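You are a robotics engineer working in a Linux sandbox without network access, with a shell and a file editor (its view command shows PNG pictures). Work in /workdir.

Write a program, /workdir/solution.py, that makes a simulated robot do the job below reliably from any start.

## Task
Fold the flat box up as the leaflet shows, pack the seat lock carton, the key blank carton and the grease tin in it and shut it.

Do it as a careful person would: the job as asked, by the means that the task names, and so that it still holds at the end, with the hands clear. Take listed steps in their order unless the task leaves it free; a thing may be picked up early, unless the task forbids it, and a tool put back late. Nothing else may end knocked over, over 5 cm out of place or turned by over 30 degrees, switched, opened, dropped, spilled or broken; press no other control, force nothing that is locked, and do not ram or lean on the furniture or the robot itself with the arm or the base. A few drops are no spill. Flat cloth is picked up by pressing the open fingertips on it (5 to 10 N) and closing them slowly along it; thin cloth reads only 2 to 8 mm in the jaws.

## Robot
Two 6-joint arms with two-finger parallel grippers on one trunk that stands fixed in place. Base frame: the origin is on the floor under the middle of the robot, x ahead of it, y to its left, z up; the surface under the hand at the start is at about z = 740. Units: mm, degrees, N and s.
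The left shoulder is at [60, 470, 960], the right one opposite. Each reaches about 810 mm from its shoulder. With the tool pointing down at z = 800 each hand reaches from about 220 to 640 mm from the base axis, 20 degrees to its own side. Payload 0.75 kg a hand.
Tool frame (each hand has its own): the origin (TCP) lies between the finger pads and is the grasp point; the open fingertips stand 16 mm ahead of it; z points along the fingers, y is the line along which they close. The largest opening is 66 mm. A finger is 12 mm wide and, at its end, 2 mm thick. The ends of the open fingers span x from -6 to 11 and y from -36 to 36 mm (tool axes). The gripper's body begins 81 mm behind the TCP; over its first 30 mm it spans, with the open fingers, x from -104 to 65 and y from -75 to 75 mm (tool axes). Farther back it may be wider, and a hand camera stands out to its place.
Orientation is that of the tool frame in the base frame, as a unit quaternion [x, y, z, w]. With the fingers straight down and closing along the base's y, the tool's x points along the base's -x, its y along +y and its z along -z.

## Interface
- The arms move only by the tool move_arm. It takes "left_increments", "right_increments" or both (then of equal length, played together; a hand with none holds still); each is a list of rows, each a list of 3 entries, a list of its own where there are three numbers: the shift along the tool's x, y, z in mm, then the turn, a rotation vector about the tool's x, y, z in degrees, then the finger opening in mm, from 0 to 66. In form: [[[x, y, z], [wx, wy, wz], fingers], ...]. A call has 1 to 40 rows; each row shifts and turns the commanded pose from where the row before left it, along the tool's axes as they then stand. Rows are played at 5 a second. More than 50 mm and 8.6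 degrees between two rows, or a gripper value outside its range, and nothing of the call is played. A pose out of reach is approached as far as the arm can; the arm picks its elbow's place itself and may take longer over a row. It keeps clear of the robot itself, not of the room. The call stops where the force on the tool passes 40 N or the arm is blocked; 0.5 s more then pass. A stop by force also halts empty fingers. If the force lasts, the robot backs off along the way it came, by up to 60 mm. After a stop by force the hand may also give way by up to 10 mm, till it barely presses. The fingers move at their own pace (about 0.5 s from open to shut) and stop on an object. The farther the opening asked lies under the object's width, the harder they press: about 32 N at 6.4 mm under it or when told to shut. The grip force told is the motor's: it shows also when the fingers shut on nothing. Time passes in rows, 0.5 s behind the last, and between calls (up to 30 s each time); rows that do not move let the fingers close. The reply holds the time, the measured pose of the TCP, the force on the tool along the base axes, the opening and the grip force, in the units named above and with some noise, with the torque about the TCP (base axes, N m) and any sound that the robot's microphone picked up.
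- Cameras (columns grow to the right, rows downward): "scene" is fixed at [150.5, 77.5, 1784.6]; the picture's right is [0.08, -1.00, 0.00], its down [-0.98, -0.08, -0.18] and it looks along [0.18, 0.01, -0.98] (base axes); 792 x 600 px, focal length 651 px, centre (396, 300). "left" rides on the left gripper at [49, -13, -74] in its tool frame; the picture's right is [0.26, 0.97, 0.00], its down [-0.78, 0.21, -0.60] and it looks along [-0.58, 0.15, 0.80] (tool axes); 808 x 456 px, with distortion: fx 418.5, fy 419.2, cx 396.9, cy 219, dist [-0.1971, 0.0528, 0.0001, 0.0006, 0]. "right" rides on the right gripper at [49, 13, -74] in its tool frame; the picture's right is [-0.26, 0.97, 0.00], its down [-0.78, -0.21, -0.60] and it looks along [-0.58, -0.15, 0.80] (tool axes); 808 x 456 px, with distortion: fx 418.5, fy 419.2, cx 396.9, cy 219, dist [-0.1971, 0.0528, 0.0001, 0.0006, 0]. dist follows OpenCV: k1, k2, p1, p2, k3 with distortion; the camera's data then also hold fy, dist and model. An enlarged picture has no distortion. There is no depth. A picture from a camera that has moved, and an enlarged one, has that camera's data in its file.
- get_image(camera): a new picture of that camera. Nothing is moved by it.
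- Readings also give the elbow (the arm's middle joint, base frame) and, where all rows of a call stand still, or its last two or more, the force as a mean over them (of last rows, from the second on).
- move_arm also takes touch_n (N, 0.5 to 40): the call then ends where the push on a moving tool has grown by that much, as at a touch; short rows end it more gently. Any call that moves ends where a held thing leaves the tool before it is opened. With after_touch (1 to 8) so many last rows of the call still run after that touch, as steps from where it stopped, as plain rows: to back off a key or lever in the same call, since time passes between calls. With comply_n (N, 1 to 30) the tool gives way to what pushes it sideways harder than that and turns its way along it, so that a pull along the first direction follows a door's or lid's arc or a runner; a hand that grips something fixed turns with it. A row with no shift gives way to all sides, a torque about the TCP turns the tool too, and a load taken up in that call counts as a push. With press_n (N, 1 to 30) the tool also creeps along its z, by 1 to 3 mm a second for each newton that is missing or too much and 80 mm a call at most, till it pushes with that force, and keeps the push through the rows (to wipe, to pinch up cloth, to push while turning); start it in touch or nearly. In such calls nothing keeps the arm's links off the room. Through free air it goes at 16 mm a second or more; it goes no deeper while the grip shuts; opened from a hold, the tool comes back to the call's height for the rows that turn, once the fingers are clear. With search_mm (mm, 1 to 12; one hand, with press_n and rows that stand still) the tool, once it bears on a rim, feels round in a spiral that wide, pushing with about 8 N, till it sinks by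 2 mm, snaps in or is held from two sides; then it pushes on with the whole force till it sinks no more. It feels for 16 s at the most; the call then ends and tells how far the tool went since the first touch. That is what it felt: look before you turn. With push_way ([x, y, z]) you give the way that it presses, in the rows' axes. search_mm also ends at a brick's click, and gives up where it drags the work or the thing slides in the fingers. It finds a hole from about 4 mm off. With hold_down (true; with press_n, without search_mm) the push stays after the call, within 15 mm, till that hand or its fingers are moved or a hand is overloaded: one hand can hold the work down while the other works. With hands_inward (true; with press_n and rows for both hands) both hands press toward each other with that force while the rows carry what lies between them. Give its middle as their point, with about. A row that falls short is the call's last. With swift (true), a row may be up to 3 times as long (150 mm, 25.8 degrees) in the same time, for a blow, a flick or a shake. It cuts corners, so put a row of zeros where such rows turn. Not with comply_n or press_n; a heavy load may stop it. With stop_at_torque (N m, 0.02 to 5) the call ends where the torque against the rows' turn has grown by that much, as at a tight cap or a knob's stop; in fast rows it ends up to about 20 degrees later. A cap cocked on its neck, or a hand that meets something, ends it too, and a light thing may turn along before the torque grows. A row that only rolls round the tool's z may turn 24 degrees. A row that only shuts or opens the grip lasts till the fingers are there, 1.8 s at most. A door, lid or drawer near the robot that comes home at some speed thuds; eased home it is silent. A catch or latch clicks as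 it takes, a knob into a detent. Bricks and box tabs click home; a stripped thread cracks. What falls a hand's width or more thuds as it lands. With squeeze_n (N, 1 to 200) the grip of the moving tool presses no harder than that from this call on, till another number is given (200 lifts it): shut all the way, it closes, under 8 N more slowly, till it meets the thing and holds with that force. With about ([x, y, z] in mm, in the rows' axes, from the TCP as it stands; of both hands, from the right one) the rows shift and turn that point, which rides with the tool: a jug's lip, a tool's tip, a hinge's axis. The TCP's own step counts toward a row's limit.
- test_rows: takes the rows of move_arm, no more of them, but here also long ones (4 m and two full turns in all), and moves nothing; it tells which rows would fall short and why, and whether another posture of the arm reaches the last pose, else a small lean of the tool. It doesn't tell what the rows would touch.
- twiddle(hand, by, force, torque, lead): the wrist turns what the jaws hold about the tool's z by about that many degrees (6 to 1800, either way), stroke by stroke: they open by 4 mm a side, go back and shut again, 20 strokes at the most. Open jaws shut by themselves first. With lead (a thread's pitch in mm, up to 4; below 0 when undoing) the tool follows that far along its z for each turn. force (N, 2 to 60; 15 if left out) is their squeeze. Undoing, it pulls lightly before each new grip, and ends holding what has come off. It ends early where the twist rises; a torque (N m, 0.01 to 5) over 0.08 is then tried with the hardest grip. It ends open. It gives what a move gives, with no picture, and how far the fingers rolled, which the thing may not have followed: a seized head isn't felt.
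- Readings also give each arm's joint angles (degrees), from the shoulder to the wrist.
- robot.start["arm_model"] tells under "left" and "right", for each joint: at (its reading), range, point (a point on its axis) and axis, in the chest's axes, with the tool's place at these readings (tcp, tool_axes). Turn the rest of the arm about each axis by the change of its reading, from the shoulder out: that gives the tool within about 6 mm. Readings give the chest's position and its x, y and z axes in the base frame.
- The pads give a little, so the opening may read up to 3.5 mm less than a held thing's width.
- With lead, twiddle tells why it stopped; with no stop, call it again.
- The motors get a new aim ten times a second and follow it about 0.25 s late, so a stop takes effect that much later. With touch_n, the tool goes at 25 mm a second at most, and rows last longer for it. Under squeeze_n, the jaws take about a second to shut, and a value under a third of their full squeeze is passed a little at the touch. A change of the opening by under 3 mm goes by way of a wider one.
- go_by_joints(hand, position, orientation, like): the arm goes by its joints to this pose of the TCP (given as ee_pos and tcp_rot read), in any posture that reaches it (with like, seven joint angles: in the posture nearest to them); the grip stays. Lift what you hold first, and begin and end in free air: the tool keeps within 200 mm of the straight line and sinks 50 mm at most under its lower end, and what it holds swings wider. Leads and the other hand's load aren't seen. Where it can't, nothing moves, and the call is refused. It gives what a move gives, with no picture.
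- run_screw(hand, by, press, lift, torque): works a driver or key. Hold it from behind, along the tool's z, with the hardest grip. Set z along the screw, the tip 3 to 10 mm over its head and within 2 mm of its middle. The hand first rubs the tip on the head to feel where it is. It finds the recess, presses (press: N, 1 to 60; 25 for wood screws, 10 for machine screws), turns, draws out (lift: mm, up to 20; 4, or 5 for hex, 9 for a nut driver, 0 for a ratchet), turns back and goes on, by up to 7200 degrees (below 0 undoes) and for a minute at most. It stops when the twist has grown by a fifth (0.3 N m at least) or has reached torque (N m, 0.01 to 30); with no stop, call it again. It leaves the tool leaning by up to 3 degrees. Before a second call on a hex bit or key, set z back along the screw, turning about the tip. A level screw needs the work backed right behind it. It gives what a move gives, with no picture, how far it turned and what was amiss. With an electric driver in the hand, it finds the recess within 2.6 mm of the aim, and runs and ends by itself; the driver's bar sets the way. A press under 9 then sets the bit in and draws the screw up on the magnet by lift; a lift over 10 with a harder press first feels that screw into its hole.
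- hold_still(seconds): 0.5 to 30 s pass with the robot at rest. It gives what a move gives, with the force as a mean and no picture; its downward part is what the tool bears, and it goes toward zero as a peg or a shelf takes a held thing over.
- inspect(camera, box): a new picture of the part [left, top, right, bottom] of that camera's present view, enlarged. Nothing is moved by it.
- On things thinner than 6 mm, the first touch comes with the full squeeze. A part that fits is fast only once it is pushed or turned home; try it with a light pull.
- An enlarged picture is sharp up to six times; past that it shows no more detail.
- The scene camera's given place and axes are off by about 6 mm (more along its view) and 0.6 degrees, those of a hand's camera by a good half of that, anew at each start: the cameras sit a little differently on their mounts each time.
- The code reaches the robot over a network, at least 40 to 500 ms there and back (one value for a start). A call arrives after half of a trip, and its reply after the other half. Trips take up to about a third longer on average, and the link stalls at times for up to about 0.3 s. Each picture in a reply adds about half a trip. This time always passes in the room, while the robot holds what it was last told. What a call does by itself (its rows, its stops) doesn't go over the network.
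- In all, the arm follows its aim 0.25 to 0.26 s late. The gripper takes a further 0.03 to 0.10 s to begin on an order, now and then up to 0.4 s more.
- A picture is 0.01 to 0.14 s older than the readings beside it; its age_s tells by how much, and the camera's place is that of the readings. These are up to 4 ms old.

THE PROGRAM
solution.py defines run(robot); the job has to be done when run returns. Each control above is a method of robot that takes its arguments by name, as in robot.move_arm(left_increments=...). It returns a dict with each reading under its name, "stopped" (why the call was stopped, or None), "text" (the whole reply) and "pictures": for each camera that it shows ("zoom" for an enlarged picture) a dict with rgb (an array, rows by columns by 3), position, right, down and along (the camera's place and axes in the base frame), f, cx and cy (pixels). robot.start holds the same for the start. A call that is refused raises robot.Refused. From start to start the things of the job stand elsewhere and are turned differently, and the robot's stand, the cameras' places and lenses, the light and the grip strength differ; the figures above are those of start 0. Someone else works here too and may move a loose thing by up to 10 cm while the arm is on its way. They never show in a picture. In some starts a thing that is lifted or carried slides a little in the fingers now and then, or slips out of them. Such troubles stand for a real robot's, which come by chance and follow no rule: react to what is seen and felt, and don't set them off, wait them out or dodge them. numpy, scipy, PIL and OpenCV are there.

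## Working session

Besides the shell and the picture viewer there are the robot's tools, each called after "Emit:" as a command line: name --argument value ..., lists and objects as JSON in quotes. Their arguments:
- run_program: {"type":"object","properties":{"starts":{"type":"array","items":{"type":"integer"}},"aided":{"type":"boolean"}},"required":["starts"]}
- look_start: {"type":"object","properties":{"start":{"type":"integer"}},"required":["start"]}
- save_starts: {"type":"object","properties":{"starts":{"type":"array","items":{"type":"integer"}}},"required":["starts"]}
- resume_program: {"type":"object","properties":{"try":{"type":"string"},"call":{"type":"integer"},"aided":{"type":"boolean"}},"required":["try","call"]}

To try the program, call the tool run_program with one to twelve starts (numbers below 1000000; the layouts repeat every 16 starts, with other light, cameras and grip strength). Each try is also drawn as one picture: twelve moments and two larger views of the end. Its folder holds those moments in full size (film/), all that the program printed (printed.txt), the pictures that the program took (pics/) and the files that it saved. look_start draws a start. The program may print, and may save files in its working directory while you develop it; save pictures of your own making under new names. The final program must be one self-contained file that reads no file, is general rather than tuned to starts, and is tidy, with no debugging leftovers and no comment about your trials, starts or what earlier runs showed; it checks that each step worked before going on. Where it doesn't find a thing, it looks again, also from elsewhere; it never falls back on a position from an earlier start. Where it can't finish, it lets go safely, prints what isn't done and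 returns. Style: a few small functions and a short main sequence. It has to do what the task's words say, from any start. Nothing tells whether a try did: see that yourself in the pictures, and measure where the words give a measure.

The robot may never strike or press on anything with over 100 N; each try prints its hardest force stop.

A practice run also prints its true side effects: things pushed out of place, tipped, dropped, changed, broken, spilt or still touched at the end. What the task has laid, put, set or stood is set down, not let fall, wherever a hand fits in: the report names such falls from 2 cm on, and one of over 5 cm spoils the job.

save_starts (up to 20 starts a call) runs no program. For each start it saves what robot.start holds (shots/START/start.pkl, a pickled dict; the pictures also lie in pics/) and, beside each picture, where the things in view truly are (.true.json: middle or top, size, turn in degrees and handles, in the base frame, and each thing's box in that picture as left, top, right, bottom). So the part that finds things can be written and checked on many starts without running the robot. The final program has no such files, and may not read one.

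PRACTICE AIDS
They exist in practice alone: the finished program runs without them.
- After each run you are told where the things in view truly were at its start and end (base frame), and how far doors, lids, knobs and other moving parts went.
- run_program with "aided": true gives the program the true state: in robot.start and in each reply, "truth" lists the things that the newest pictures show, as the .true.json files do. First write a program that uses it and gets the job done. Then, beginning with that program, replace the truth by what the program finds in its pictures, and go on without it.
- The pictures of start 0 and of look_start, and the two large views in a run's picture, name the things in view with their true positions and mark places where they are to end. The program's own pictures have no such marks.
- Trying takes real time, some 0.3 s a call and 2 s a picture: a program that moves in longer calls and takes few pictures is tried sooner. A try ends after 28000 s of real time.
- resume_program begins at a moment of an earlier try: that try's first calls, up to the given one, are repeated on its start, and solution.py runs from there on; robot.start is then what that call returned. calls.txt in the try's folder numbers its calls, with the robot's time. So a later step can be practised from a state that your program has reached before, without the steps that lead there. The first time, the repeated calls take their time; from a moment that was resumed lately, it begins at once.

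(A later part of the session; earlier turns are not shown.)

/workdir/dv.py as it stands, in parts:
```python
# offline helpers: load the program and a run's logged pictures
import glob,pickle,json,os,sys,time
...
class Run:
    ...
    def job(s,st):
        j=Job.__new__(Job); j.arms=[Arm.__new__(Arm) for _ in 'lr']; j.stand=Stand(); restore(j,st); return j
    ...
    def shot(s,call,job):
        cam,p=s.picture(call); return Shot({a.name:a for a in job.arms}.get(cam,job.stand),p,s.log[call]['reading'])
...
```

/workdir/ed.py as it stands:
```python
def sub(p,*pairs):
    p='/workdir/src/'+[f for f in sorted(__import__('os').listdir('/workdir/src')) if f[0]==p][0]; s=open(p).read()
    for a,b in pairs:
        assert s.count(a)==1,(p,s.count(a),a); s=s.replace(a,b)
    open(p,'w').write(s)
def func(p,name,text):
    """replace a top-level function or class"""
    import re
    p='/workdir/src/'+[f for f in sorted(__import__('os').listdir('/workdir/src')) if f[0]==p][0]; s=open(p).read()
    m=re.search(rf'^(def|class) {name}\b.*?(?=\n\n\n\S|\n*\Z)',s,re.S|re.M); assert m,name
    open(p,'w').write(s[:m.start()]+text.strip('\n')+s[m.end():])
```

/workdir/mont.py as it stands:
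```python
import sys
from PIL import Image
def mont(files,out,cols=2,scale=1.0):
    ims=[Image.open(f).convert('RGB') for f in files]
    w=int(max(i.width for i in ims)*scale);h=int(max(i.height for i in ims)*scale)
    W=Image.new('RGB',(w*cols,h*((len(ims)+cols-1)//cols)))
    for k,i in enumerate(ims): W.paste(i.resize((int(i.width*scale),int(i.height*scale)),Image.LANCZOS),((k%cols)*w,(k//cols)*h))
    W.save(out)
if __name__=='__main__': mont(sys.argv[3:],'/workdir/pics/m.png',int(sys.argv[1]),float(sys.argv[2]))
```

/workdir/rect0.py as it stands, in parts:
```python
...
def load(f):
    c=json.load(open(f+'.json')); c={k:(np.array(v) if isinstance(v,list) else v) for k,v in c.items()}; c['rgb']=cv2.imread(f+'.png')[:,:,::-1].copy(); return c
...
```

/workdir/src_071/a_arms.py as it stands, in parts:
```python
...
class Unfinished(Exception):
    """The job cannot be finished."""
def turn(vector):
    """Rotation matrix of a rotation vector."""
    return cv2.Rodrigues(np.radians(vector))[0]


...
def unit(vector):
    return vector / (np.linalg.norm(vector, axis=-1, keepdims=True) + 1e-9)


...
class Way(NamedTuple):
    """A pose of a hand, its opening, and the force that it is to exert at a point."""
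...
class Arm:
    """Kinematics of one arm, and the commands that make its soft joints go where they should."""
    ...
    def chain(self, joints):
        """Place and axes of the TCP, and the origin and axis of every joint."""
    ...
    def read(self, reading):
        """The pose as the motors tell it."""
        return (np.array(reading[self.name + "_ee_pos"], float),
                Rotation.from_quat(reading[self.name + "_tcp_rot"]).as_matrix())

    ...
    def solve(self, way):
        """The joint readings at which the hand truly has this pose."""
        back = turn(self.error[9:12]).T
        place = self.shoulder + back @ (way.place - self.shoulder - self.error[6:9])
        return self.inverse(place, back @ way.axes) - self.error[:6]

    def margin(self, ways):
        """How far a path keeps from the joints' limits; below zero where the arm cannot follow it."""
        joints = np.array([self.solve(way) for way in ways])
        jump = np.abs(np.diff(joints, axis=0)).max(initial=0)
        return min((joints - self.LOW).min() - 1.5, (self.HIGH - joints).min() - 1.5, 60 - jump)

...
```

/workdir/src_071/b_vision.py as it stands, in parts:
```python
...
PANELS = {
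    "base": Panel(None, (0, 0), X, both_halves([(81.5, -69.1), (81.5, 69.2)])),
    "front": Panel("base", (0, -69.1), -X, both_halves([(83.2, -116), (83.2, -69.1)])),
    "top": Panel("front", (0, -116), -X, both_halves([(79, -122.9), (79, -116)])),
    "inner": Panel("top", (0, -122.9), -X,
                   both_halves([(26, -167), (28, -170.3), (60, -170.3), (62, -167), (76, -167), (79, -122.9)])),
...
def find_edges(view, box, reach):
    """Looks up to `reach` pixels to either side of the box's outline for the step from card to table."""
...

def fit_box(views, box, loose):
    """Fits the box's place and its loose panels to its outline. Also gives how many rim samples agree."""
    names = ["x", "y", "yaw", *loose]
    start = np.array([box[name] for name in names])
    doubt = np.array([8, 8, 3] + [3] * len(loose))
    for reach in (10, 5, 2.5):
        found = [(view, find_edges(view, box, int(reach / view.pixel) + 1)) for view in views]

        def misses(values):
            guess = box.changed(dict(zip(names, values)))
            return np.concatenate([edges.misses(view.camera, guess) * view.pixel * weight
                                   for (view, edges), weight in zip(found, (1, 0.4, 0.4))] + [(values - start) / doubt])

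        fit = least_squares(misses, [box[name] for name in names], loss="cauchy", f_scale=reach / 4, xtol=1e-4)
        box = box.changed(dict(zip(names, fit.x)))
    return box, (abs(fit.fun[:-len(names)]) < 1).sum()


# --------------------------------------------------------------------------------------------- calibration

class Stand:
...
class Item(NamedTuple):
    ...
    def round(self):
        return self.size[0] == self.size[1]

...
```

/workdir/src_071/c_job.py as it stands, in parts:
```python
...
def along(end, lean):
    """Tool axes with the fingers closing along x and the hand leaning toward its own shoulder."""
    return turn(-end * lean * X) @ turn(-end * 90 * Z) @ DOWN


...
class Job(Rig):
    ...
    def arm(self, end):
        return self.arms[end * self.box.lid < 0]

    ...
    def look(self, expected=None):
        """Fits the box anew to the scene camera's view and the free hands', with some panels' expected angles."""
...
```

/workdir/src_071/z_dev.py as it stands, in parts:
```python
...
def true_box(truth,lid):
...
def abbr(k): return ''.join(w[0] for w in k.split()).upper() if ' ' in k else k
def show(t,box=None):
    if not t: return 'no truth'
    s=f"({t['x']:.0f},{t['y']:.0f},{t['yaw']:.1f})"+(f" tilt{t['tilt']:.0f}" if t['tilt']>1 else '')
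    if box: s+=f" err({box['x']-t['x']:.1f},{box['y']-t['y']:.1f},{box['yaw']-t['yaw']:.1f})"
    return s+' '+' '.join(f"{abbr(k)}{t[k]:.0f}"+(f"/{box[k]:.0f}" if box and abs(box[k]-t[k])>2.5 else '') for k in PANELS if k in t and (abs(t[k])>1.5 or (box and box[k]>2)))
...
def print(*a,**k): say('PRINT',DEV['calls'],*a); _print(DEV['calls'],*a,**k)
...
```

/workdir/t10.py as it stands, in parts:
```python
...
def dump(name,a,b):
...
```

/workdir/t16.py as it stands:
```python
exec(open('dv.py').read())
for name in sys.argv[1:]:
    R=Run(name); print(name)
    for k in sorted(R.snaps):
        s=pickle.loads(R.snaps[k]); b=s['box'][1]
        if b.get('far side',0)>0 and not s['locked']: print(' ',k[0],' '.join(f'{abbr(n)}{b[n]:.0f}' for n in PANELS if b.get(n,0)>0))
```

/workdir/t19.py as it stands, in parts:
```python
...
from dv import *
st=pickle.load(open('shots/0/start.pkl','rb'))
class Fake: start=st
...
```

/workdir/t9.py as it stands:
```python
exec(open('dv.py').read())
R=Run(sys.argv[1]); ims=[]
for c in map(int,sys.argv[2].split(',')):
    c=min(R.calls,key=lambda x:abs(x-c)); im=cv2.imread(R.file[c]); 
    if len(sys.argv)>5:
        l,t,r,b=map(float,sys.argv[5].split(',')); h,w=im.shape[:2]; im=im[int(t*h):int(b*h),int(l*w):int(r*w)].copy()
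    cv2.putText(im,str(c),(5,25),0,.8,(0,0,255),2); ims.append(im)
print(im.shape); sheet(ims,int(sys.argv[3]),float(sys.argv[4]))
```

```bash
cd /workdir && cat > t21.py <<'EOF'
# replays logged looks with the present code: errors against the truth
exec(open('dv.py').read())
import collections
verbose='-v' in sys.argv
E=collections.defaultdict(list)
for spec in [a for a in sys.argv[1:] if a[0]!='-']:
    name,*rng=spec.split(':'); R=Run(name); lo,hi=(map(int,rng) if rng else (0,9999))
    for c in R.looks:
        if not lo<=c<=hi: continue
        st,expected=R.log['look',c]; j=R.job(st); pending=[k for k in R.calls if k>c]; used=[]
        def take(mount,cam):
            for k in pending:
                if cam in R.log[k]['pictures']:
                    if used and k>used[-1]+6: raise Unfinished('no more pictures')
                    del pending[:pending.index(k)+1]; used.append(k); return R.shot(k,j)
            raise Unfinished('no more pictures')
        j.send=lambda ways:None; j.close_up=lambda:take(j.stand,'zoom'); j.shoot=lambda m:take(m,m.name)
        try: j.look(expected)
        except Unfinished as e: print(name,c,e); continue
        T={}
        for k in used[::-1]: T={**T,**(true_box(R.log[k].get('truth',[]),1) or {})}
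        if not T: continue
        bad=''
        for k in PANELS:
            if k in T and k not in j.locked and (j.box[k]!=0 or T[k]>5):
                e=j.box[k]-T[k]; E[k.replace('far ','').replace('near ','')+(' L' if j.locked else '')].append(e)
                if abs(e)>12: bad+=f' {abbr(k)}{T[k]:.0f}/{j.box[k]:.0f}'
        if verbose or bad: print(name,c,'hold' if j.holder else '',show(T,j.box) if verbose else bad)
for k,v in E.items(): print(k,len(v),'mean %.1f sd %.1f max %.0f'%(np.mean(v),np.std(v),np.abs(v).max()))
EOF
time python3 t21.py -v 072_start3:200:230
```

```text
072_start3 200  (393,13,0.0) err(2.2,-2.6,0.0) FBE87 NBE90/86
072_start3 207 hold (394,13,-0.2) err(2.1,-3.2,0.2) FS63 FBE87 NS60/-84 NBE90/86
072_start3 216  (394,13,-0.3) err(2.0,-3.1,0.3) FBE87 NBE90/86
072_start3 223 hold (394,12,-0.0) err(2.0,-2.5,-0.0) FS65 FFE71 FBE87 NS60/-84 NBE90/86
back ear 8 mean -1.2 sd 2.5 max 4
side 4 mean -71.7 sd 72.3 max 144
front ear 1 mean 0.4 sd 0.0 max 0
real	0m2.177s
user	0m2.323s
sys	0m0.068s
```

```bash
cd /workdir && (time python3 t21.py 072_start2 072_start3 072_start4 > /tmp/a1.txt) 2>&1 | grep real & cd /workdir && python3 t21.py 072_start6 072_start7 072_start8 > /tmp/a2.txt; wait; cat /tmp/a1.txt /tmp/a2.txt
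```

```text
real	0m52.417s
072_start2 284   top80/94 NFE90/103
072_start2 293 hold  NBE88/75
072_start2 302   NBE88/75
072_start2 309 hold  NBE88/75
072_start2 536   flap92/70
072_start3 207 hold  NS60/-84
072_start3 223 hold  NS60/-84
072_start3 232   NFE74/13
072_start3 239 hold  NS66/-84 NFE74/13
072_start3 248   NFE78/14
072_start3 255 hold  NS66/-84 NFE78/14
072_start3 264   NFE80/13
072_start3 271 hold  NS66/-84 NFE79/13
072_start3 280   NFE81/14
072_start3 287 hold  NS66/-84 NFE81/14
072_start3 296   NFE82/13
072_start4 142   FBE87/43
072_start4 149 hold  FBE87/43
072_start4 305   top79/92
072_start4 323 hold  FBE91/75 NBE89/75
072_start4 332   NBE89/75
072_start4 339 hold  NBE89/75
072_start4 465   NW91/107
072_start4 471   NW91/107
side 45 mean -19.3 sd 50.6 max 151
back ear 80 mean 1.1 sd 8.3 max 44
front ear 35 mean -15.0 sd 29.6 max 69
top 13 mean 3.1 sd 5.3 max 14
front 9 mean 1.2 sd 1.3 max 4
inner 3 mean -3.6 sd 3.8 max 8
back ear L 65 mean -0.4 sd 5.1 max 16
wing L 32 mean 1.0 sd 4.0 max 16
flap L 17 mean -0.1 sd 5.5 max 21
back L 9 mean 0.1 sd 0.2 max 0
lid L 1 mean 0.6 sd 0.0 max 1
072_start6 253   top70/94 NFE90/103
072_start6 264   NFE90/106
072_start6 271   NBE87/75
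072_start6 281   NBE87/75
072_start6 288 hold  NBE87/75
072_start6 297   NBE87/75
072_start6 304 hold  NBE87/75
072_start6 531   flap92/73
072_start7 278 hold  NBE89/75
072_start7 287   NBE89/75
072_start7 294 hold  NBE89/75
072_start7 320   FBE94/106
072_start7 327 hold  FBE94/106
072_start7 341   FBE94/106
072_start7 401   FBE94/106
072_start7 408 hold  FBE94/106
072_start7 420   FBE94/107
072_start7 426   FBE94/106
072_start7 444   FBE94/106
072_start7 461   FBE92/106 NW91/104
072_start7 479 no more pictures
072_start7 484 no more pictures
072_start7 489 no more pictures
072_start7 494 no more pictures
072_start7 499 no more pictures
072_start7 504 no more pictures
072_start7 509 no more pictures
072_start7 514 no more pictures
072_start7 519 no more pictures
072_start8 346   top70/95
072_start8 355   NFE78/53
072_start8 394 hold  NFE88/101
072_start8 412   top75/94 NFE90/104
072_start8 423   NFE90/103
072_start8 430   NBE88/75
072_start8 440   NBE88/75
072_start8 447 hold  NBE88/75
072_start8 456   NBE88/75
072_start8 463 hold  NBE88/75
072_start8 589   NW90/105
072_start8 595   NW90/106
072_start8 612   NW90/106
072_start8 629   NW90/106
072_start8 646   NW90/106
072_start8 653   NW90/106
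072_start8 663   NW90/106
072_start8 690   flap88/67 NW90/106
side 44 mean 0.7 sd 1.2 max 7
back ear 80 mean 1.3 sd 2.7 max 9
front ear 36 mean 2.8 sd 6.9 max 25
top 22 mean 4.4 sd 8.0 max 25
front 16 mean 0.1 sd 0.5 max 1
inner 9 mean -2.2 sd 6.0 max 12
back ear L 112 mean 0.9 sd 6.4 max 15
wing L 59 mean 2.5 sd 5.6 max 16
flap L 31 mean -1.0 sd 5.1 max 21
back L 19 mean 0.3 sd 0.2 max 1
lid L 2 mean -0.6 sd 0.5 max 1
```

```bash
cd /workdir && cat > /tmp/e.py <<'EOF'
from ed import *
func('b','fit_box','''def fit_box(views, box, loose):
    """Fits the box's place and its loose panels to its outline. Also gives how many rim samples agree."""
    names, start = ["x", "y", "yaw", *loose], box
    doubt = np.array([8, 8, 3] + [3] * len(loose))

    def changed(steps):
        return start.changed({name: start[name] + step for name, step in zip(names, steps * doubt)})

    def misses(steps):
        guess = changed(steps)
        return np.concatenate([edges.misses(view.camera, guess) * view.pixel * weight
                               for view, edges, weight in zip(views, found, (1, 0.4, 0.4))] + [steps])

    steps = np.zeros(len(names))
    for reach in (10, 5, 2.5):
        found = [find_edges(view, changed(steps), int(reach / view.pixel) + 1) for view in views]
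        fit = least_squares(misses, steps, bounds=(-5, 5), loss="cauchy", f_scale=reach / 4, xtol=1e-4)
        steps = fit.x
    return changed(steps), (abs(fit.fun[:-len(names)]) < 1).sum()
''')
EOF
PYTHONPATH=. python3 /tmp/e.py; python3 t21.py 072_start2 072_start3:0:210 072_start4 > /tmp/a1.txt & cd /workdir; python3 t21.py 072_start6 072_start7:0:470 072_start8 > /tmp/a2.txt; wait; cat /tmp/a1.txt /tmp/a2.txt | grep -v "/75$"; python3 t9.py 072_start4 144,145,146 3 0.7
```

```text
072_start2 284   top80/94 NFE90/103
072_start2 536   flap92/70
072_start3 207 hold  NS60/-84
072_start4 142   FBE87/43
072_start4 149 hold  FBE87/43
072_start4 305   top79/92
072_start4 465   NW91/105
072_start4 471   NW91/107
side 35 mean -3.6 sd 24.1 max 144
back ear 58 mean 2.2 sd 9.4 max 44
front ear 21 mean 2.7 sd 3.4 max 13
top 13 mean 3.3 sd 5.2 max 14
front 9 mean 1.0 sd 1.4 max 4
inner 3 mean -3.6 sd 3.8 max 8
back ear L 65 mean -0.5 sd 5.0 max 16
wing L 32 mean 0.9 sd 3.8 max 16
flap L 17 mean -0.1 sd 5.5 max 21
back L 9 mean 0.1 sd 0.2 max 0
lid L 1 mean 0.6 sd 0.0 max 1
072_start6 253   top70/94 NFE90/103
072_start6 264   NFE90/106
072_start6 531   flap92/73
072_start7 320   FBE94/106
072_start7 327 hold  FBE94/106
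072_start7 341   FBE94/106
072_start7 401   FBE94/106
072_start7 408 hold  FBE94/106
072_start7 420   FBE94/107
072_start7 426   FBE94/106
072_start7 444   FBE94/106
072_start7 461   FBE92/106 NW91/104
072_start8 346   top70/95
072_start8 355   NFE78/53
072_start8 394 hold  NFE88/101
072_start8 412   top75/94 NFE90/104
072_start8 423   NFE90/103
072_start8 589   NW90/103
072_start8 595   NW90/106
072_start8 612   NW90/106
072_start8 629   NW90/106
072_start8 646   NW90/106
072_start8 653   NW90/106
072_start8 663   NW90/106
072_start8 690   flap88/67 NW90/106
side 44 mean 0.7 sd 1.2 max 7
back ear 80 mean 1.3 sd 2.7 max 9
front ear 36 mean 2.8 sd 7.0 max 25
top 22 mean 4.6 sd 7.8 max 25
front 16 mean 0.0 sd 0.5 max 1
inner 9 mean -2.7 sd 5.4 max 12
back ear L 112 mean 0.8 sd 6.3 max 15
wing L 59 mean 2.5 sd 5.5 max 16
flap L 31 mean -1.0 sd 5.1 max 21
back L 19 mean 0.3 sd 0.2 max 1
lid L 2 mean -0.6 sd 0.5 max 1
(456, 808, 3)
```

View /workdir/pics/m.png

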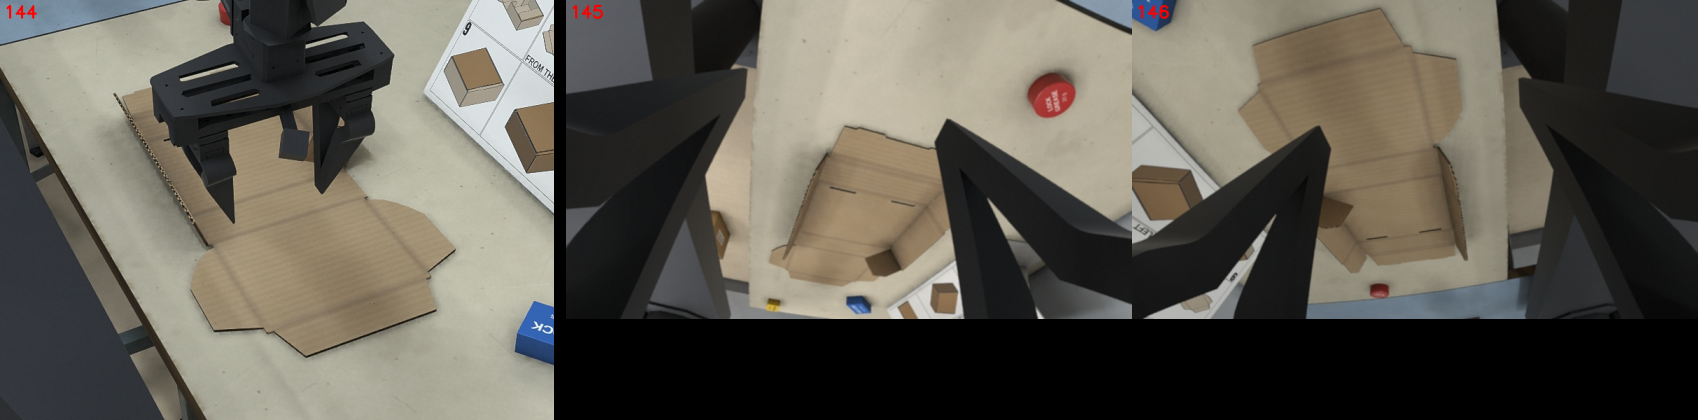

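```bash
cd /workdir && python3 t16.py 072_start3 | head -8; sed -i "s/        if not T: continue/        if verbose: print('   est',' '.join(f'{abbr(n)}{j.box[n]:.0f}' for n in PANELS if j.box[n]))\n        if not T: continue/" t21.py; python3 t21.py -v 072_start3:180:205; python3 t9.py 072_start3 202,203,204 3 0.7
```

```text
072_start3
  134 FS70
  172 FS70 NS72
  188 FS63 FBE88 NS72
  204 FS64 FBE88 NBE86
  220 FS66 FFE71 FBE88 NBE86
  236 FS65 FFE72 FBE88 NFE13 NBE86
  252 FS65 FFE71 FBE88 NFE14 NBE86
   est FS63 FBE88 NS72
072_start3 184  (393,13,0.0) err(2.0,-2.8,0.0) FBE87
   est FS64 FBE88 NS71
072_start3 191 hold (393,13,0.0) err(2.3,-2.8,0.0) FS63 FBE87 NS71
   est FS64 FBE88 NS60 NBE93
072_start3 200  (393,13,0.0) err(2.2,-2.6,0.0) FBE87 NBE90/93
back ear 4 mean 1.8 sd 1.1 max 4
side 2 mean 0.5 sd 0.4 max 1
(456, 808, 3)
```

View /workdir/pics/m.png

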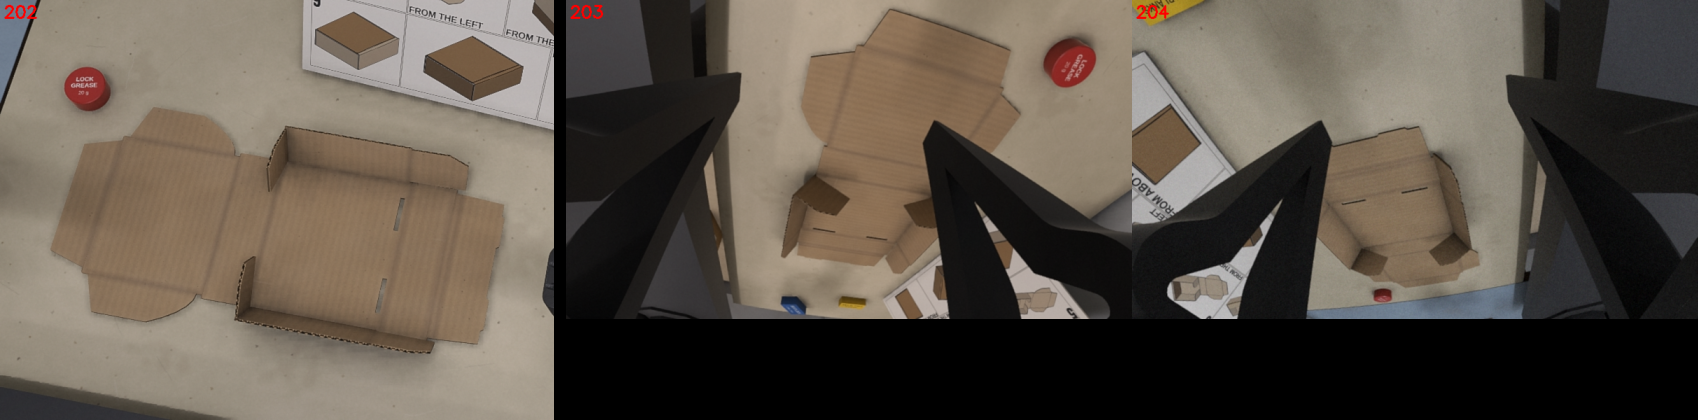

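```bash
cd /workdir && python3 - <<'EOF'
import pickle,numpy as np
for i in range(16):
    s=pickle.load(open(f'shots/{i}/start.pkl','rb')); p=s['pictures']['scene']; print(i,np.round(p['position']),np.round(p['along'],2),round(p['f']))
EOF
python3 t9.py 072_start4 488,490,491,492,495,496,499,500 4 0.55
```

```text
0 [ 150.   78. 1785.] [ 0.18  0.01 -0.98] 651
1 [ 223. -161. 1740.] [ 0.14  0.08 -0.99] 600
2 [  69.   13. 1756.] [ 0.31  0.07 -0.95] 675
3 [  87. -187. 1715.] [ 0.27  0.05 -0.96] 662
4 [  62. -834. 1355.] [ 0.39  0.71 -0.59] 628
5 [ 114.   92. 2117.] [ 0.28 -0.01 -0.96] 824
6 [ -26.   30. 2107.] [ 0.31 -0.04 -0.95] 824
7 [  68. -300. 1801.] [ 0.3   0.22 -0.93] 638
8 [-2.000e+00 -3.300e+01  2.088e+03] [ 0.32  0.05 -0.94] 824
9 [ -41.  232. 2031.] [ 0.41 -0.19 -0.89] 824
10 [  36. -165. 2071.] [ 0.27  0.17 -0.95] 824
11 [  68.   -3. 1741.] [ 0.34 -0.05 -0.94] 824
12 [  28.   22. 1725.] [ 0.43 -0.13 -0.9 ] 687
13 [ 248.   24. 1721.] [ 0.27 -0.06 -0.96] 786
14 [ 181.   37. 1759.] [ 0.22 -0.11 -0.97] 625
15 [ -67. -181. 2101.] [ 0.32  0.17 -0.93] 824
(456, 808, 3)
```

View /workdir/pics/m.png

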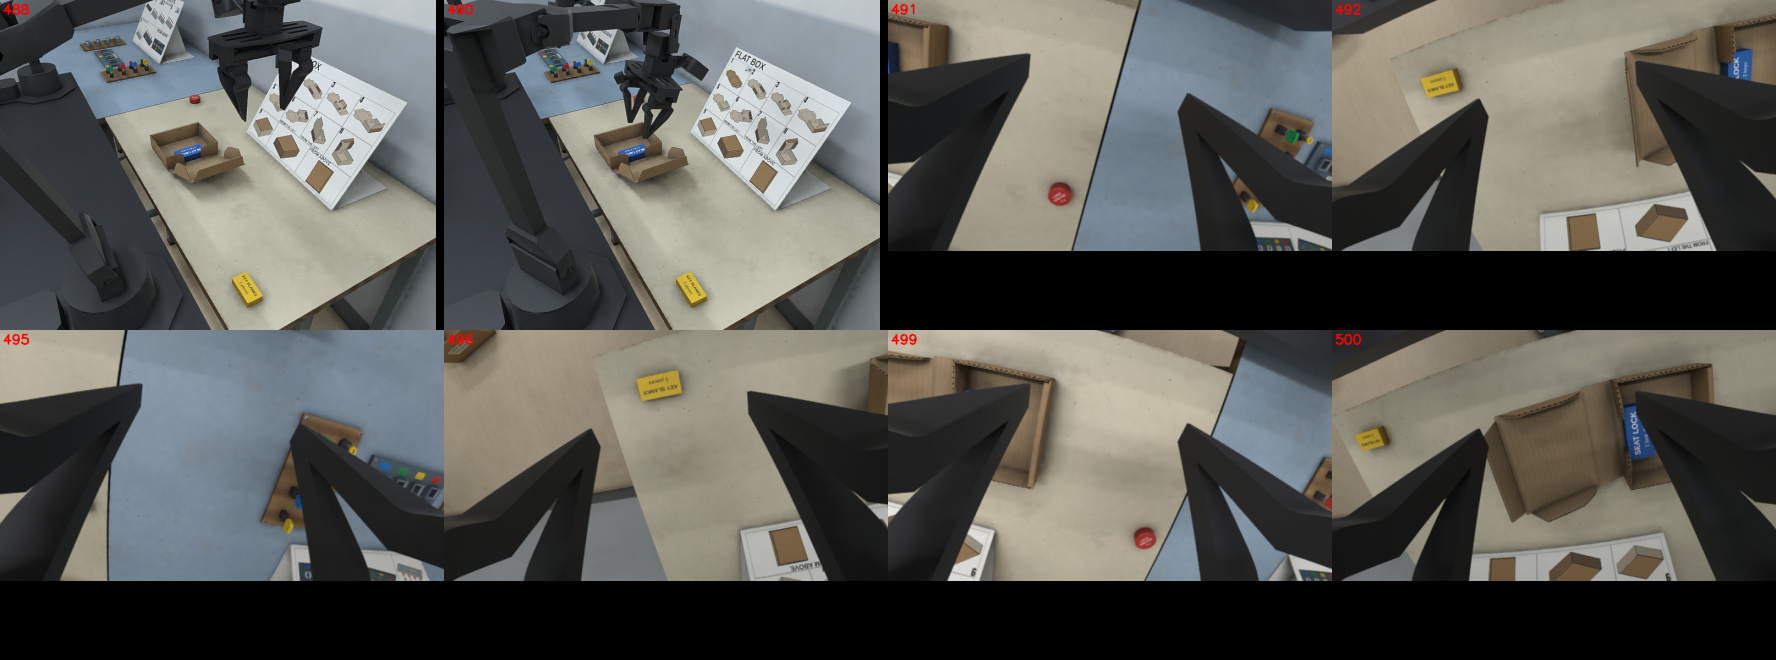

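Emit:
save_starts --starts '[16,17,18,19,20,21,22,23,24,25,26,27,28,29,30,31,36,52,68,84]'

```text
shots/16: start.pkl, pics/000_scene.true.json, pics/000_right.true.json, pics/000_left.true.json
shots/17: start.pkl, pics/000_scene.true.json, pics/000_right.true.json, pics/000_left.true.json
shots/18: start.pkl, pics/000_scene.true.json, pics/000_right.true.json, pics/000_left.true.json
shots/19: start.pkl, pics/000_scene.true.json, pics/000_right.true.json, pics/000_left.true.json
shots/20: start.pkl, pics/000_scene.true.json, pics/000_right.true.json, pics/000_left.true.json
shots/21: start.pkl, pics/000_scene.true.json, pics/000_right.true.json, pics/000_left.true.json
shots/22: start.pkl, pics/000_scene.true.json, pics/000_right.true.json, pics/000_left.true.json
shots/23: start.pkl, pics/000_scene.true.json, pics/000_right.true.json, pics/000_left.true.json
shots/24: start.pkl, pics/000_scene.true.json, pics/000_right.true.json, pics/000_left.true.json
shots/25: start.pkl, pics/000_scene.true.json, pics/000_right.true.json, pics/000_left.true.json
shots/26: start.pkl, pics/000_scene.true.json, pics/000_right.true.json, pics/000_left.true.json
shots/27: start.pkl, pics/000_scene.true.json, pics/000_right.true.json, pics/000_left.true.json
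shots/28: start.pkl, pics/000_scene.true.json, pics/000_right.true.json, pics/000_left.true.json
shots/29: start.pkl, pics/000_scene.true.json, pics/000_right.true.json, pics/000_left.true.json
shots/30: start.pkl, pics/000_scene.true.json, pics/000_right.true.json, pics/000_left.true.json
shots/31: start.pkl, pics/000_scene.true.json, pics/000_right.true.json, pics/000_left.true.json
shots/36: start.pkl, pics/000_scene.true.json, pics/000_right.true.json, pics/000_left.true.json
shots/52: start.pkl, pics/000_scene.true.json, pics/000_right.true.json, pics/000_left.true.json
shots/68: start.pkl, pics/000_scene.true.json, pics/000_right.true.json, pics/000_left.true.json
shots/84: start.pkl, pics/000_scene.true.json, pics/000_right.true.json, pics/000_left.true.json
```

```bash
cd /workdir && python3 - <<'EOF'
import pickle,numpy as np,json
np.set_printoptions(suppress=True)
for i in list(range(16,32))+[36,52,68,84]:
    s=pickle.load(open(f'shots/{i}/start.pkl','rb')); p=s['pictures']['scene']
    T=json.load(open(f'shots/{i}/pics/000_scene.true.json')); T=T if isinstance(T,list) else T.get('things',T)
    b=[t for t in T if t['name']=='flat box'][0]
    print(i,i%16,np.round(p['position']),np.round(p['along'],2),round(p['f']),b['centre'],b['yaw'],np.round(p['rgb'].mean((0,1))))
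EOF
python3 mont.py 5 0.42 $(for i in 16 17 18 19 20 21 22 23 24 25 26 27 28 29 30 31 36 52 68 84; do echo shots/$i/pics/000_scene.png; done)
```

```text
16 0 [ -44.  156. 2094.] [ 0.32 -0.08 -0.94] 824 [374.0, 86.0, 741.0] 9.0 [145. 143. 143.]
17 1 [-448.  738. 1982.] [ 0.51 -0.52 -0.68] 824 [426.0, -125.0, 741.0] 18.0 [129. 124. 123.]
18 2 [-104.   83. 2066.] [ 0.37 -0.   -0.93] 824 [489.0, -12.0, 741.0] -8.0 [120. 109. 103.]
19 3 [ 164.    6. 1719.] [ 0.12 -0.17 -0.98] 543 [321.0, -175.0, 741.0] 22.0 [116. 112. 108.]
20 4 [  34.  225. 2065.] [ 0.31 -0.26 -0.92] 824 [469.0, 28.0, 741.0] 172.0 [111. 108.  99.]
21 5 [ 183. -169. 1747.] [ 0.31  0.23 -0.92] 554 [475.0, 20.0, 741.0] -14.0 [122. 117. 109.]
22 6 [ -126. -1335.  1774.] [ 0.28  0.78 -0.56] 824 [356.0, 26.0, 741.0] -11.0 [120. 118. 117.]
23 7 [ 106. -160. 1823.] [ 0.26  0.04 -0.97] 646 [390.0, -153.0, 741.0] -3.0 [114. 110. 105.]
24 8 [  85.  105. 1748.] [ 0.33 -0.06 -0.94] 700 [412.0, -2.0, 741.0] 19.0 [117. 112. 105.]
25 9 [ 174.   39. 1758.] [ 0.24 -0.03 -0.97] 684 [440.0, -122.0, 741.0] 13.0 [144. 140. 134.]
26 10 [ 250.    9. 1777.] [ 0.17  0.03 -0.99] 696 [403.0, 30.0, 741.0] -173.0 [121. 116. 110.]
27 11 [ 155.  -62. 1769.] [ 0.22  0.04 -0.98] 644 [363.0, -42.0, 741.0] -4.0 [127. 120. 112.]
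28 12 [-113.   21. 2047.] [ 0.42 -0.09 -0.9 ] 824 [467.0, -64.0, 741.0] 9.0 [114. 102.  96.]
29 13 [ 296. -183. 1720.] [ 0.26  0.13 -0.96] 768 [487.0, -47.0, 741.0] 11.0 [132. 124. 114.]
30 14 [ -51. -317. 2025.] [ 0.32  0.21 -0.92] 781 [391.0, 48.0, 741.0] 150.0 [103. 101.  99.]
31 15 [ 128.  137. 1814.] [ 0.31 -0.18 -0.93] 661 [404.0, 43.0, 741.0] 9.0 [104. 103. 101.]
36 4 [ 162.   99. 1760.] [ 0.31 -0.21 -0.93] 771 [469.0, 28.0, 741.0] 172.0 [113. 110. 108.]
52 4 [ -36. -313. 2076.] [ 0.31  0.19 -0.93] 824 [469.0, 28.0, 741.0] 172.0 [112. 107. 102.]
68 4 [ 158. -262. 1775.] [ 0.22  0.2  -0.96] 620 [469.0, 28.0, 741.0] 172.0 [134. 126. 110.]
84 4 [  36. -460. 2067.] [ 0.24  0.28 -0.93] 799 [469.0, 28.0, 741.0] 172.0 [114. 110. 107.]
```

View /workdir/pics/m.png

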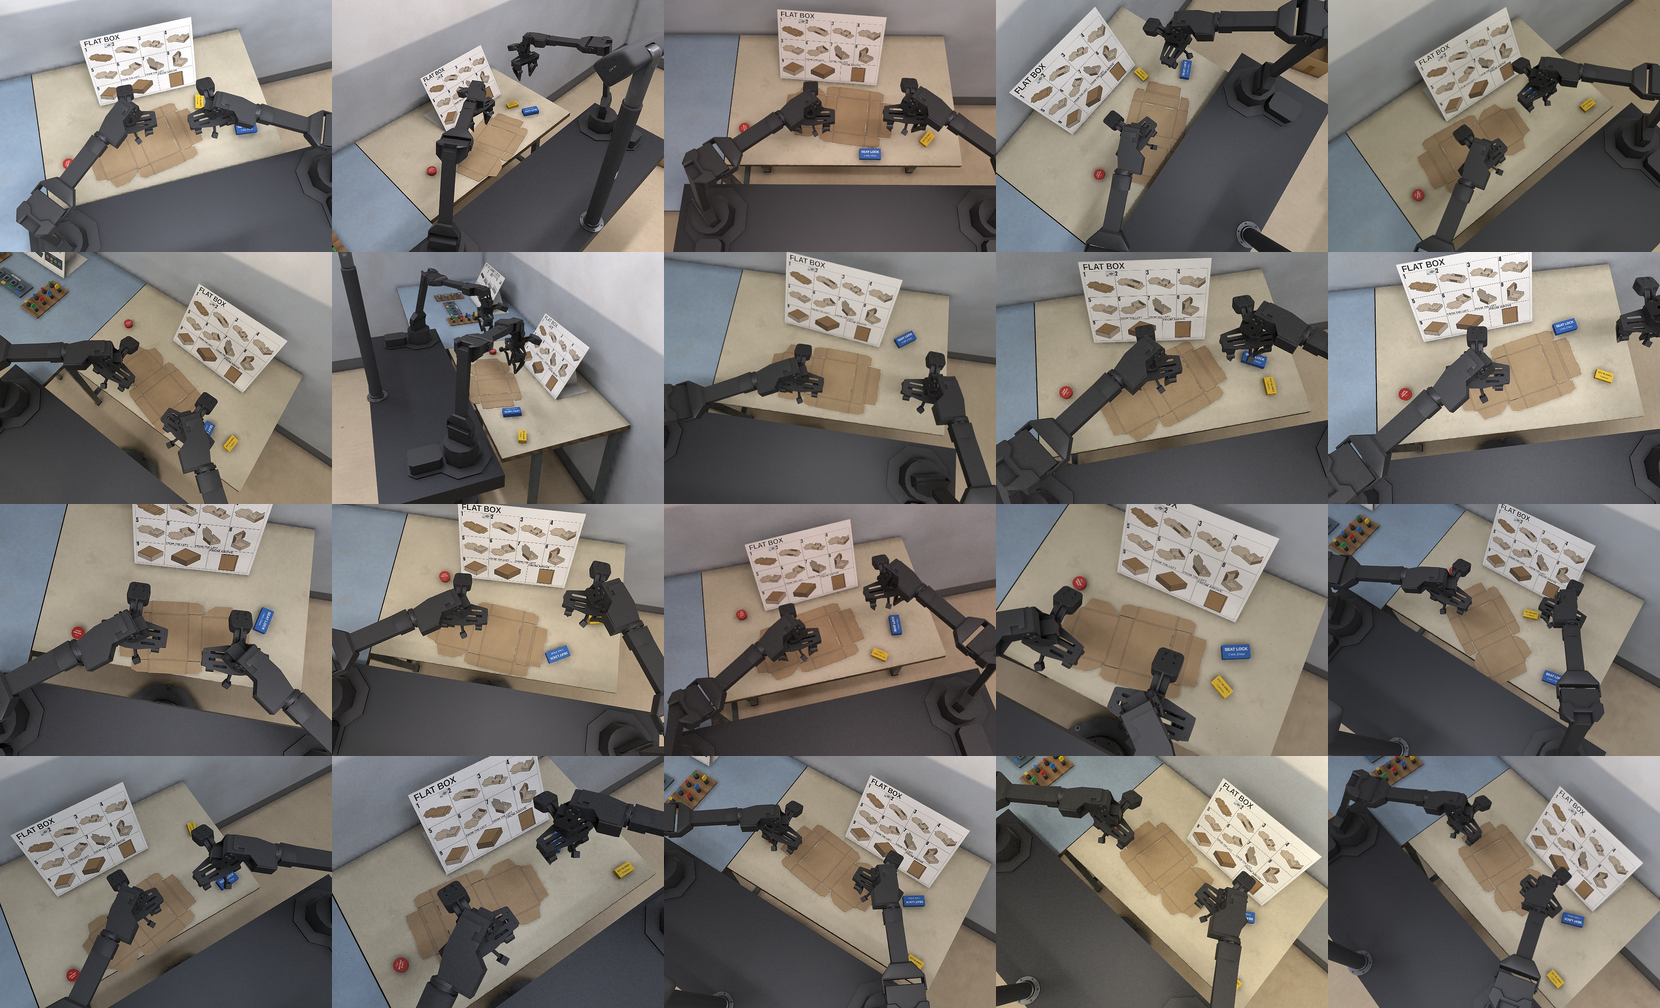

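Emit:
save_starts --starts '[100,101,102,103,104,105,106,107,108,109,110,111,112,113,114,115,116,117,118,119]'

```text
shots/100: start.pkl, pics/000_scene.true.json, pics/000_right.true.json, pics/000_left.true.json
shots/101: start.pkl, pics/000_scene.true.json, pics/000_right.true.json, pics/000_left.true.json
shots/102: start.pkl, pics/000_scene.true.json, pics/000_right.true.json, pics/000_left.true.json
shots/103: start.pkl, pics/000_scene.true.json, pics/000_right.true.json, pics/000_left.true.json
shots/104: start.pkl, pics/000_scene.true.json, pics/000_right.true.json, pics/000_left.true.json
shots/105: start.pkl, pics/000_scene.true.json, pics/000_right.true.json, pics/000_left.true.json
shots/106: start.pkl, pics/000_scene.true.json, pics/000_right.true.json, pics/000_left.true.json
shots/107: start.pkl, pics/000_scene.true.json, pics/000_right.true.json, pics/000_left.true.json
shots/108: start.pkl, pics/000_scene.true.json, pics/000_right.true.json, pics/000_left.true.json
shots/109: start.pkl, pics/000_scene.true.json, pics/000_right.true.json, pics/000_left.true.json
shots/110: start.pkl, pics/000_scene.true.json, pics/000_right.true.json, pics/000_left.true.json
shots/111: start.pkl, pics/000_scene.true.json, pics/000_right.true.json, pics/000_left.true.json
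shots/112: start.pkl, pics/000_scene.true.json, pics/000_right.true.json, pics/000_left.true.json
shots/113: start.pkl, pics/000_scene.true.json, pics/000_right.true.json, pics/000_left.true.json
shots/114: start.pkl, pics/000_scene.true.json, pics/000_right.true.json, pics/000_left.true.json
shots/115: start.pkl, pics/000_scene.true.json, pics/000_right.true.json, pics/000_left.true.json
shots/116: start.pkl, pics/000_scene.true.json, pics/000_right.true.json, pics/000_left.true.json
shots/117: start.pkl, pics/000_scene.true.json, pics/000_right.true.json, pics/000_left.true.json
shots/118: start.pkl, pics/000_scene.true.json, pics/000_right.true.json, pics/000_left.true.json
shots/119: start.pkl, pics/000_scene.true.json, pics/000_right.true.json, pics/000_left.true.json
```

Emit:
save_starts --starts '[120,121,122,123,124,125,126,127,128,129,130,131,132,133,134,135,136,137,138,139]'

```text
shots/120: start.pkl, pics/000_scene.true.json, pics/000_right.true.json, pics/000_left.true.json
shots/121: start.pkl, pics/000_scene.true.json, pics/000_right.true.json, pics/000_left.true.json
shots/122: start.pkl, pics/000_scene.true.json, pics/000_right.true.json, pics/000_left.true.json
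shots/123: start.pkl, pics/000_scene.true.json, pics/000_right.true.json, pics/000_left.true.json
shots/124: start.pkl, pics/000_scene.true.json, pics/000_right.true.json, pics/000_left.true.json
shots/125: start.pkl, pics/000_scene.true.json, pics/000_right.true.json, pics/000_left.true.json
shots/126: start.pkl, pics/000_scene.true.json, pics/000_right.true.json, pics/000_left.true.json
shots/127: start.pkl, pics/000_scene.true.json, pics/000_right.true.json, pics/000_left.true.json
shots/128: start.pkl, pics/000_scene.true.json, pics/000_right.true.json, pics/000_left.true.json
shots/129: start.pkl, pics/000_scene.true.json, pics/000_right.true.json, pics/000_left.true.json
shots/130: start.pkl, pics/000_scene.true.json, pics/000_right.true.json, pics/000_left.true.json
shots/131: start.pkl, pics/000_scene.true.json, pics/000_right.true.json, pics/000_left.true.json
shots/132: start.pkl, pics/000_scene.true.json, pics/000_right.true.json, pics/000_left.true.json
shots/133: start.pkl, pics/000_scene.true.json, pics/000_right.true.json, pics/000_left.true.json
shots/134: start.pkl, pics/000_scene.true.json, pics/000_right.true.json, pics/000_left.true.json
shots/135: start.pkl, pics/000_scene.true.json, pics/000_right.true.json, pics/000_left.true.json
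shots/136: start.pkl, pics/000_scene.true.json, pics/000_right.true.json, pics/000_left.true.json
shots/137: start.pkl, pics/000_scene.true.json, pics/000_right.true.json, pics/000_left.true.json
shots/138: start.pkl, pics/000_scene.true.json, pics/000_right.true.json, pics/000_left.true.json
shots/139: start.pkl, pics/000_scene.true.json, pics/000_right.true.json, pics/000_left.true.json
```

Emit:
save_starts --starts '[140,141,142,143,144,145,146,147,148,149,150,151,152,153,154,155,156,157,158,159]'

```text
shots/140: start.pkl, pics/000_scene.true.json, pics/000_right.true.json, pics/000_left.true.json
shots/141: start.pkl, pics/000_scene.true.json, pics/000_right.true.json, pics/000_left.true.json
shots/142: start.pkl, pics/000_scene.true.json, pics/000_right.true.json, pics/000_left.true.json
shots/143: start.pkl, pics/000_scene.true.json, pics/000_right.true.json, pics/000_left.true.json
shots/144: start.pkl, pics/000_scene.true.json, pics/000_right.true.json, pics/000_left.true.json
shots/145: start.pkl, pics/000_scene.true.json, pics/000_right.true.json, pics/000_left.true.json
shots/146: start.pkl, pics/000_scene.true.json, pics/000_right.true.json, pics/000_left.true.json
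shots/147: start.pkl, pics/000_scene.true.json, pics/000_right.true.json, pics/000_left.true.json
shots/148: start.pkl, pics/000_scene.true.json, pics/000_right.true.json, pics/000_left.true.json
shots/149: start.pkl, pics/000_scene.true.json, pics/000_right.true.json, pics/000_left.true.json
shots/150: start.pkl, pics/000_scene.true.json, pics/000_right.true.json, pics/000_left.true.json
shots/151: start.pkl, pics/000_scene.true.json, pics/000_right.true.json, pics/000_left.true.json
shots/152: start.pkl, pics/000_scene.true.json, pics/000_right.true.json, pics/000_left.true.json
shots/153: start.pkl, pics/000_scene.true.json, pics/000_right.true.json, pics/000_left.true.json
shots/154: start.pkl, pics/000_scene.true.json, pics/000_right.true.json, pics/000_left.true.json
shots/155: start.pkl, pics/000_scene.true.json, pics/000_right.true.json, pics/000_left.true.json
shots/156: start.pkl, pics/000_scene.true.json, pics/000_right.true.json, pics/000_left.true.json
shots/157: start.pkl, pics/000_scene.true.json, pics/000_right.true.json, pics/000_left.true.json
shots/158: start.pkl, pics/000_scene.true.json, pics/000_right.true.json, pics/000_left.true.json
shots/159: start.pkl, pics/000_scene.true.json, pics/000_right.true.json, pics/000_left.true.json
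```

```bash
cd /workdir; python3 - <<'EOF'
import pickle,numpy as np,json,os
np.set_printoptions(suppress=True)
C={}
for i in sorted(map(int,os.listdir('shots'))):
    s=pickle.load(open(f'shots/{i}/start.pkl','rb')); p=s['pictures']['scene']
    C[i]={k:v for k,v in p.items() if k!='rgb'}
    d=np.array([390,0,740])-p['position']; el=np.degrees(np.arccos(-d[2]/np.linalg.norm(d)))
    if el>26: print(i,i%16,np.round(p['position']),'off vertical %.0f'%el,'mm/px %.1f'%(np.linalg.norm(d)/p['f']),p['rgb'].shape)
print(len(C)); pickle.dump(C,open('cams.pkl','wb'))
EOF
```

```text
4 4 [  62. -834. 1355.] off vertical 56 mm/px 1.7 (600, 792, 3)
17 1 [-448.  738. 1982.] off vertical 42 mm/px 2.0 (600, 792, 3)
22 6 [ -126. -1335.  1774.] off vertical 54 mm/px 2.1 (600, 792, 3)
100 4 [ 189. -874. 1367.] off vertical 55 mm/px 1.8 (600, 792, 3)
101 5 [ 184.  784. 1346.] off vertical 53 mm/px 1.3 (600, 792, 3)
103 7 [   8.  347. 1626.] off vertical 30 mm/px 1.9 (600, 792, 3)
135 7 [-176.  811. 2192.] off vertical 34 mm/px 2.1 (600, 792, 3)
136 8 [  87.  711. 1414.] off vertical 49 mm/px 1.2 (600, 792, 3)
139 11 [-409.  886. 1973.] off vertical 44 mm/px 2.1 (600, 792, 3)
149 5 [  24. -962. 1524.] off vertical 53 mm/px 1.6 (600, 792, 3)
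152 8 [-141. -432. 1448.] off vertical 44 mm/px 1.4 (600, 792, 3)
96
```

```bash
cd /workdir && cat > t22.py <<'EOF'
exec(open('dv.py').read())
C=pickle.load(open('cams.pkl','rb')); st=pickle.load(open('shots/0/start.pkl','rb')); arms=[Arm(n,st) for n in ('left','right')]
def blocked(arm,way,eye,points):
    place,_,origins,_=arm.chain(arm.solve(way))
    body=np.concatenate([np.linspace(a,b,8) for a,b in ((origins[0],origins[2]),(origins[2],origins[3]),(origins[3],place))])
    return (np.linalg.norm(np.cross(unit(points-eye)[:,None],body-eye),axis=-1)<np.repeat([45,40,75],8)).any(1).mean()
boxp=np.array([(x,y,750) for x in range(280,520,30) for y in range(-290,291,40)])
tab=np.array([(x,y,750) for x in range(280,640,40) for y in range(-540,541,40)])
def poses(s):
    P={'look':Way(np.array([300,300*s,930.]),along(s,8),66),'park':Way(np.array([330,470*s,1130.]),along(s,0),66)}
    for x,y,z in ((330,470,1230),(220,700,1130),(150,760,1100),(450,600,1130),(420,330,1180)): P[x,y,z]=Way(np.array([x,y*s,z*1.]),along(s,0),66)
    for x,y,z,t in ((420,470,1380,60),(350,600,1300,35)): P[x,y,z,t]=Way(np.array([x,y*s,z*1.]),turn(-t*Y)@along(s,0),66)
    return P
print([ (k,round(arms[0].margin([w]))) for k,w in poses(1).items()])
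for i in (0,7,84,4,17,22,100,101,103,135,136,139,149,152):
    eye=np.array(C[i]['position']); a=arms[int(eye[1]<0)]
    print('%3d'%i,' '.join('%3.0f/%-3.0f'%(100*blocked(a,w,eye,boxp),100*blocked(a,w,eye,tab)) for w in poses(a.side).values()))
EOF
python3 t22.py
```

```text
[('look', 50), ('park', 22), ((330, 470, 1230), 1), ((220, 700, 1130), 22), ((150, 760, 1100), 11), ((450, 600, 1130), 17), ((420, 330, 1180), 7), ((420, 470, 1380, 60), 26), ((350, 600, 1300, 35), 23)]
  0   3/15    0/0     0/0     0/0     0/0     0/0     0/6     0/0     0/0  
  7  14/17    0/6     0/4     0/0     0/0     0/0     0/15    0/0     0/0  
 84  21/12    0/15    0/17    0/0     0/0     0/3     4/14    0/19    0/0  
  4  57/42    0/6     0/0    15/37  100/100  41/39   15/20    0/0     0/0  
 17  19/19   12/15    8/12   14/18    9/19    0/12    8/13   13/13   13/14 
 22  60/48    4/33    6/21   57/63   90/65   40/25   26/25    0/5     2/13 
100  74/53   38/40    0/10  100/92   87/62    0/2     0/0     0/0     0/0  
101  82/57   38/39    0/10  100/100 100/100   0/17    0/0     0/0     0/0  
103  15/25    0/5     0/1     0/0     0/0     0/0     0/13    0/0     0/0  
135  31/15   14/17   18/16    0/11    0/4     0/14   21/13   24/15    6/17 
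136  82/61   20/40    2/17   99/89   36/31   78/44   48/40    0/0     0/11 
139  31/18   27/18   24/15   32/25   28/24    8/13   22/14   28/15   29/15 
149  62/55    7/26    0/8    62/84   96/78   50/37   22/27    0/0     0/2  
152  18/29    0/14    0/14    0/15    0/11    0/8     0/17    0/14    0/14 
```

```bash
cd /workdir && python3 - <<'EOF'
exec(open('dv.py').read())
R=Run('072_start7')
for c in R.calls:
    if 460<c<492: print(c,list(R.log[c]['pictures']),R.log[c]['reading']['left_joint angles'],R.log[c]['reading']['left_ee_pos'])
for c,kw,act,arms in R.D['track']:
    if 464<c<486 and 'left_increments' in kw: print(c,arms[0][0],arms[0][4],arms[0][7])
EOF
sed -n 1,3p runs/072_start7/calls.txt; wc -l runs/072_start7/calls.txt
```

```text
461 ['scene'] [3.1, -15.7, 0.0, 93.1, -5.8, 103.5, -86.5] [326.3, 475.1, 1131.8]
463 ['zoom'] [32.6, -8.4, 0.0, 126.2, 2.2, 59.5, -60.3] [301.0, 308.2, 926.2]
464 ['left'] [32.6, -8.4, 0.0, 126.2, 2.2, 59.5, -60.3] [301.0, 308.2, 926.2]
465 ['right'] [32.6, -8.4, 0.0, 126.2, 2.2, 59.5, -60.3] [301.0, 308.2, 926.2]
468 ['left'] [18.3, 49.2, 0.0, 55.3, 4.3, 73.9, 106.1] [589.2, 280.3, 836.5]
479 ['scene'] [2.7, -16.4, 0.0, 94.9, 172.0, -102.9, 92.7] [322.3, 484.7, 1126.6]
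484 ['scene'] [2.8, -15.4, 0.0, 94.2, 172.0, -102.7, 92.9] [327.1, 484.0, 1125.4]
489 ['scene'] [3.1, -15.5, 0.0, 94.1, 172.0, -103.3, 93.2] [325.5, 482.7, 1126.2]
466 [ -18.3   45.4   47.3   -4.    85.4 -108. ] [ -18.5   45.8   46.5   -3.9   85.6 -108.1] False
467 [ -18.3   48.8   55.9   -4.4   73.5 -106. ] [ -18.3   49.1   55.3   -4.2   74.  -106.1] False
469 [ -16.2   50.3   61.1   -4.8   67.4 -102.6] [ -16.1   50.5   60.6   -4.8   67.5 -103. ] False
470 [ -16.1   54.1   61.6   -5.2   63.  -101.7] [ -16.1   54.4   61.3   -5.2   63.2 -101.9] False
471 [ -16.1   54.1   61.6   -5.2   63.  -101.7] [ -16.1   54.5   61.9   -5.3   62.7 -101.6] False
472 [ -58.5   44.6   57.8   -0.4   70.3 -147.9] [ -59.1   44.5   58.3   -0.3   70.  -148. ] False
473 [ -58.5   53.4   62.8   -1.2   56.6 -146.2] [ -58.5   53.    63.9   -1.6   55.7 -145.5] False
474 [ -58.5   53.6   62.8   -1.2   56.4 -146.2] [ -58.5   53.4   63.9   -1.5   55.8 -146. ] False
475 [ -58.5   53.6   62.8   -1.2   56.4 -146.2] [ -58.4   53.5   63.7   -1.5   55.9 -146. ] False
476 [ -58.5   47.2   60.8   -0.7   64.8 -147.3] [ -58.5   47.4   60.4   -0.7   64.8 -147.2] False
480 [-33.1  -8.5 126.2  -2.4  59.4  60.4] [-17.3 -18.3 111.9   7.9  86.8  72.3] False
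481 [ -2.9 -15.7  93.3   5.8 103.1  86.8] [ -3.6 -15.5  94.9   7.9 102.4  85.7] True
485 [-33.1  -8.5 126.2  -2.4  59.4  60.4] [-17.4 -18.3 111.8   7.9  86.4  72.2] False
1 4.5 s move_arm
2 5.4 s go_by_joints
3 6.3 s go_by_joints
520 runs/072_start7/calls.txt
```

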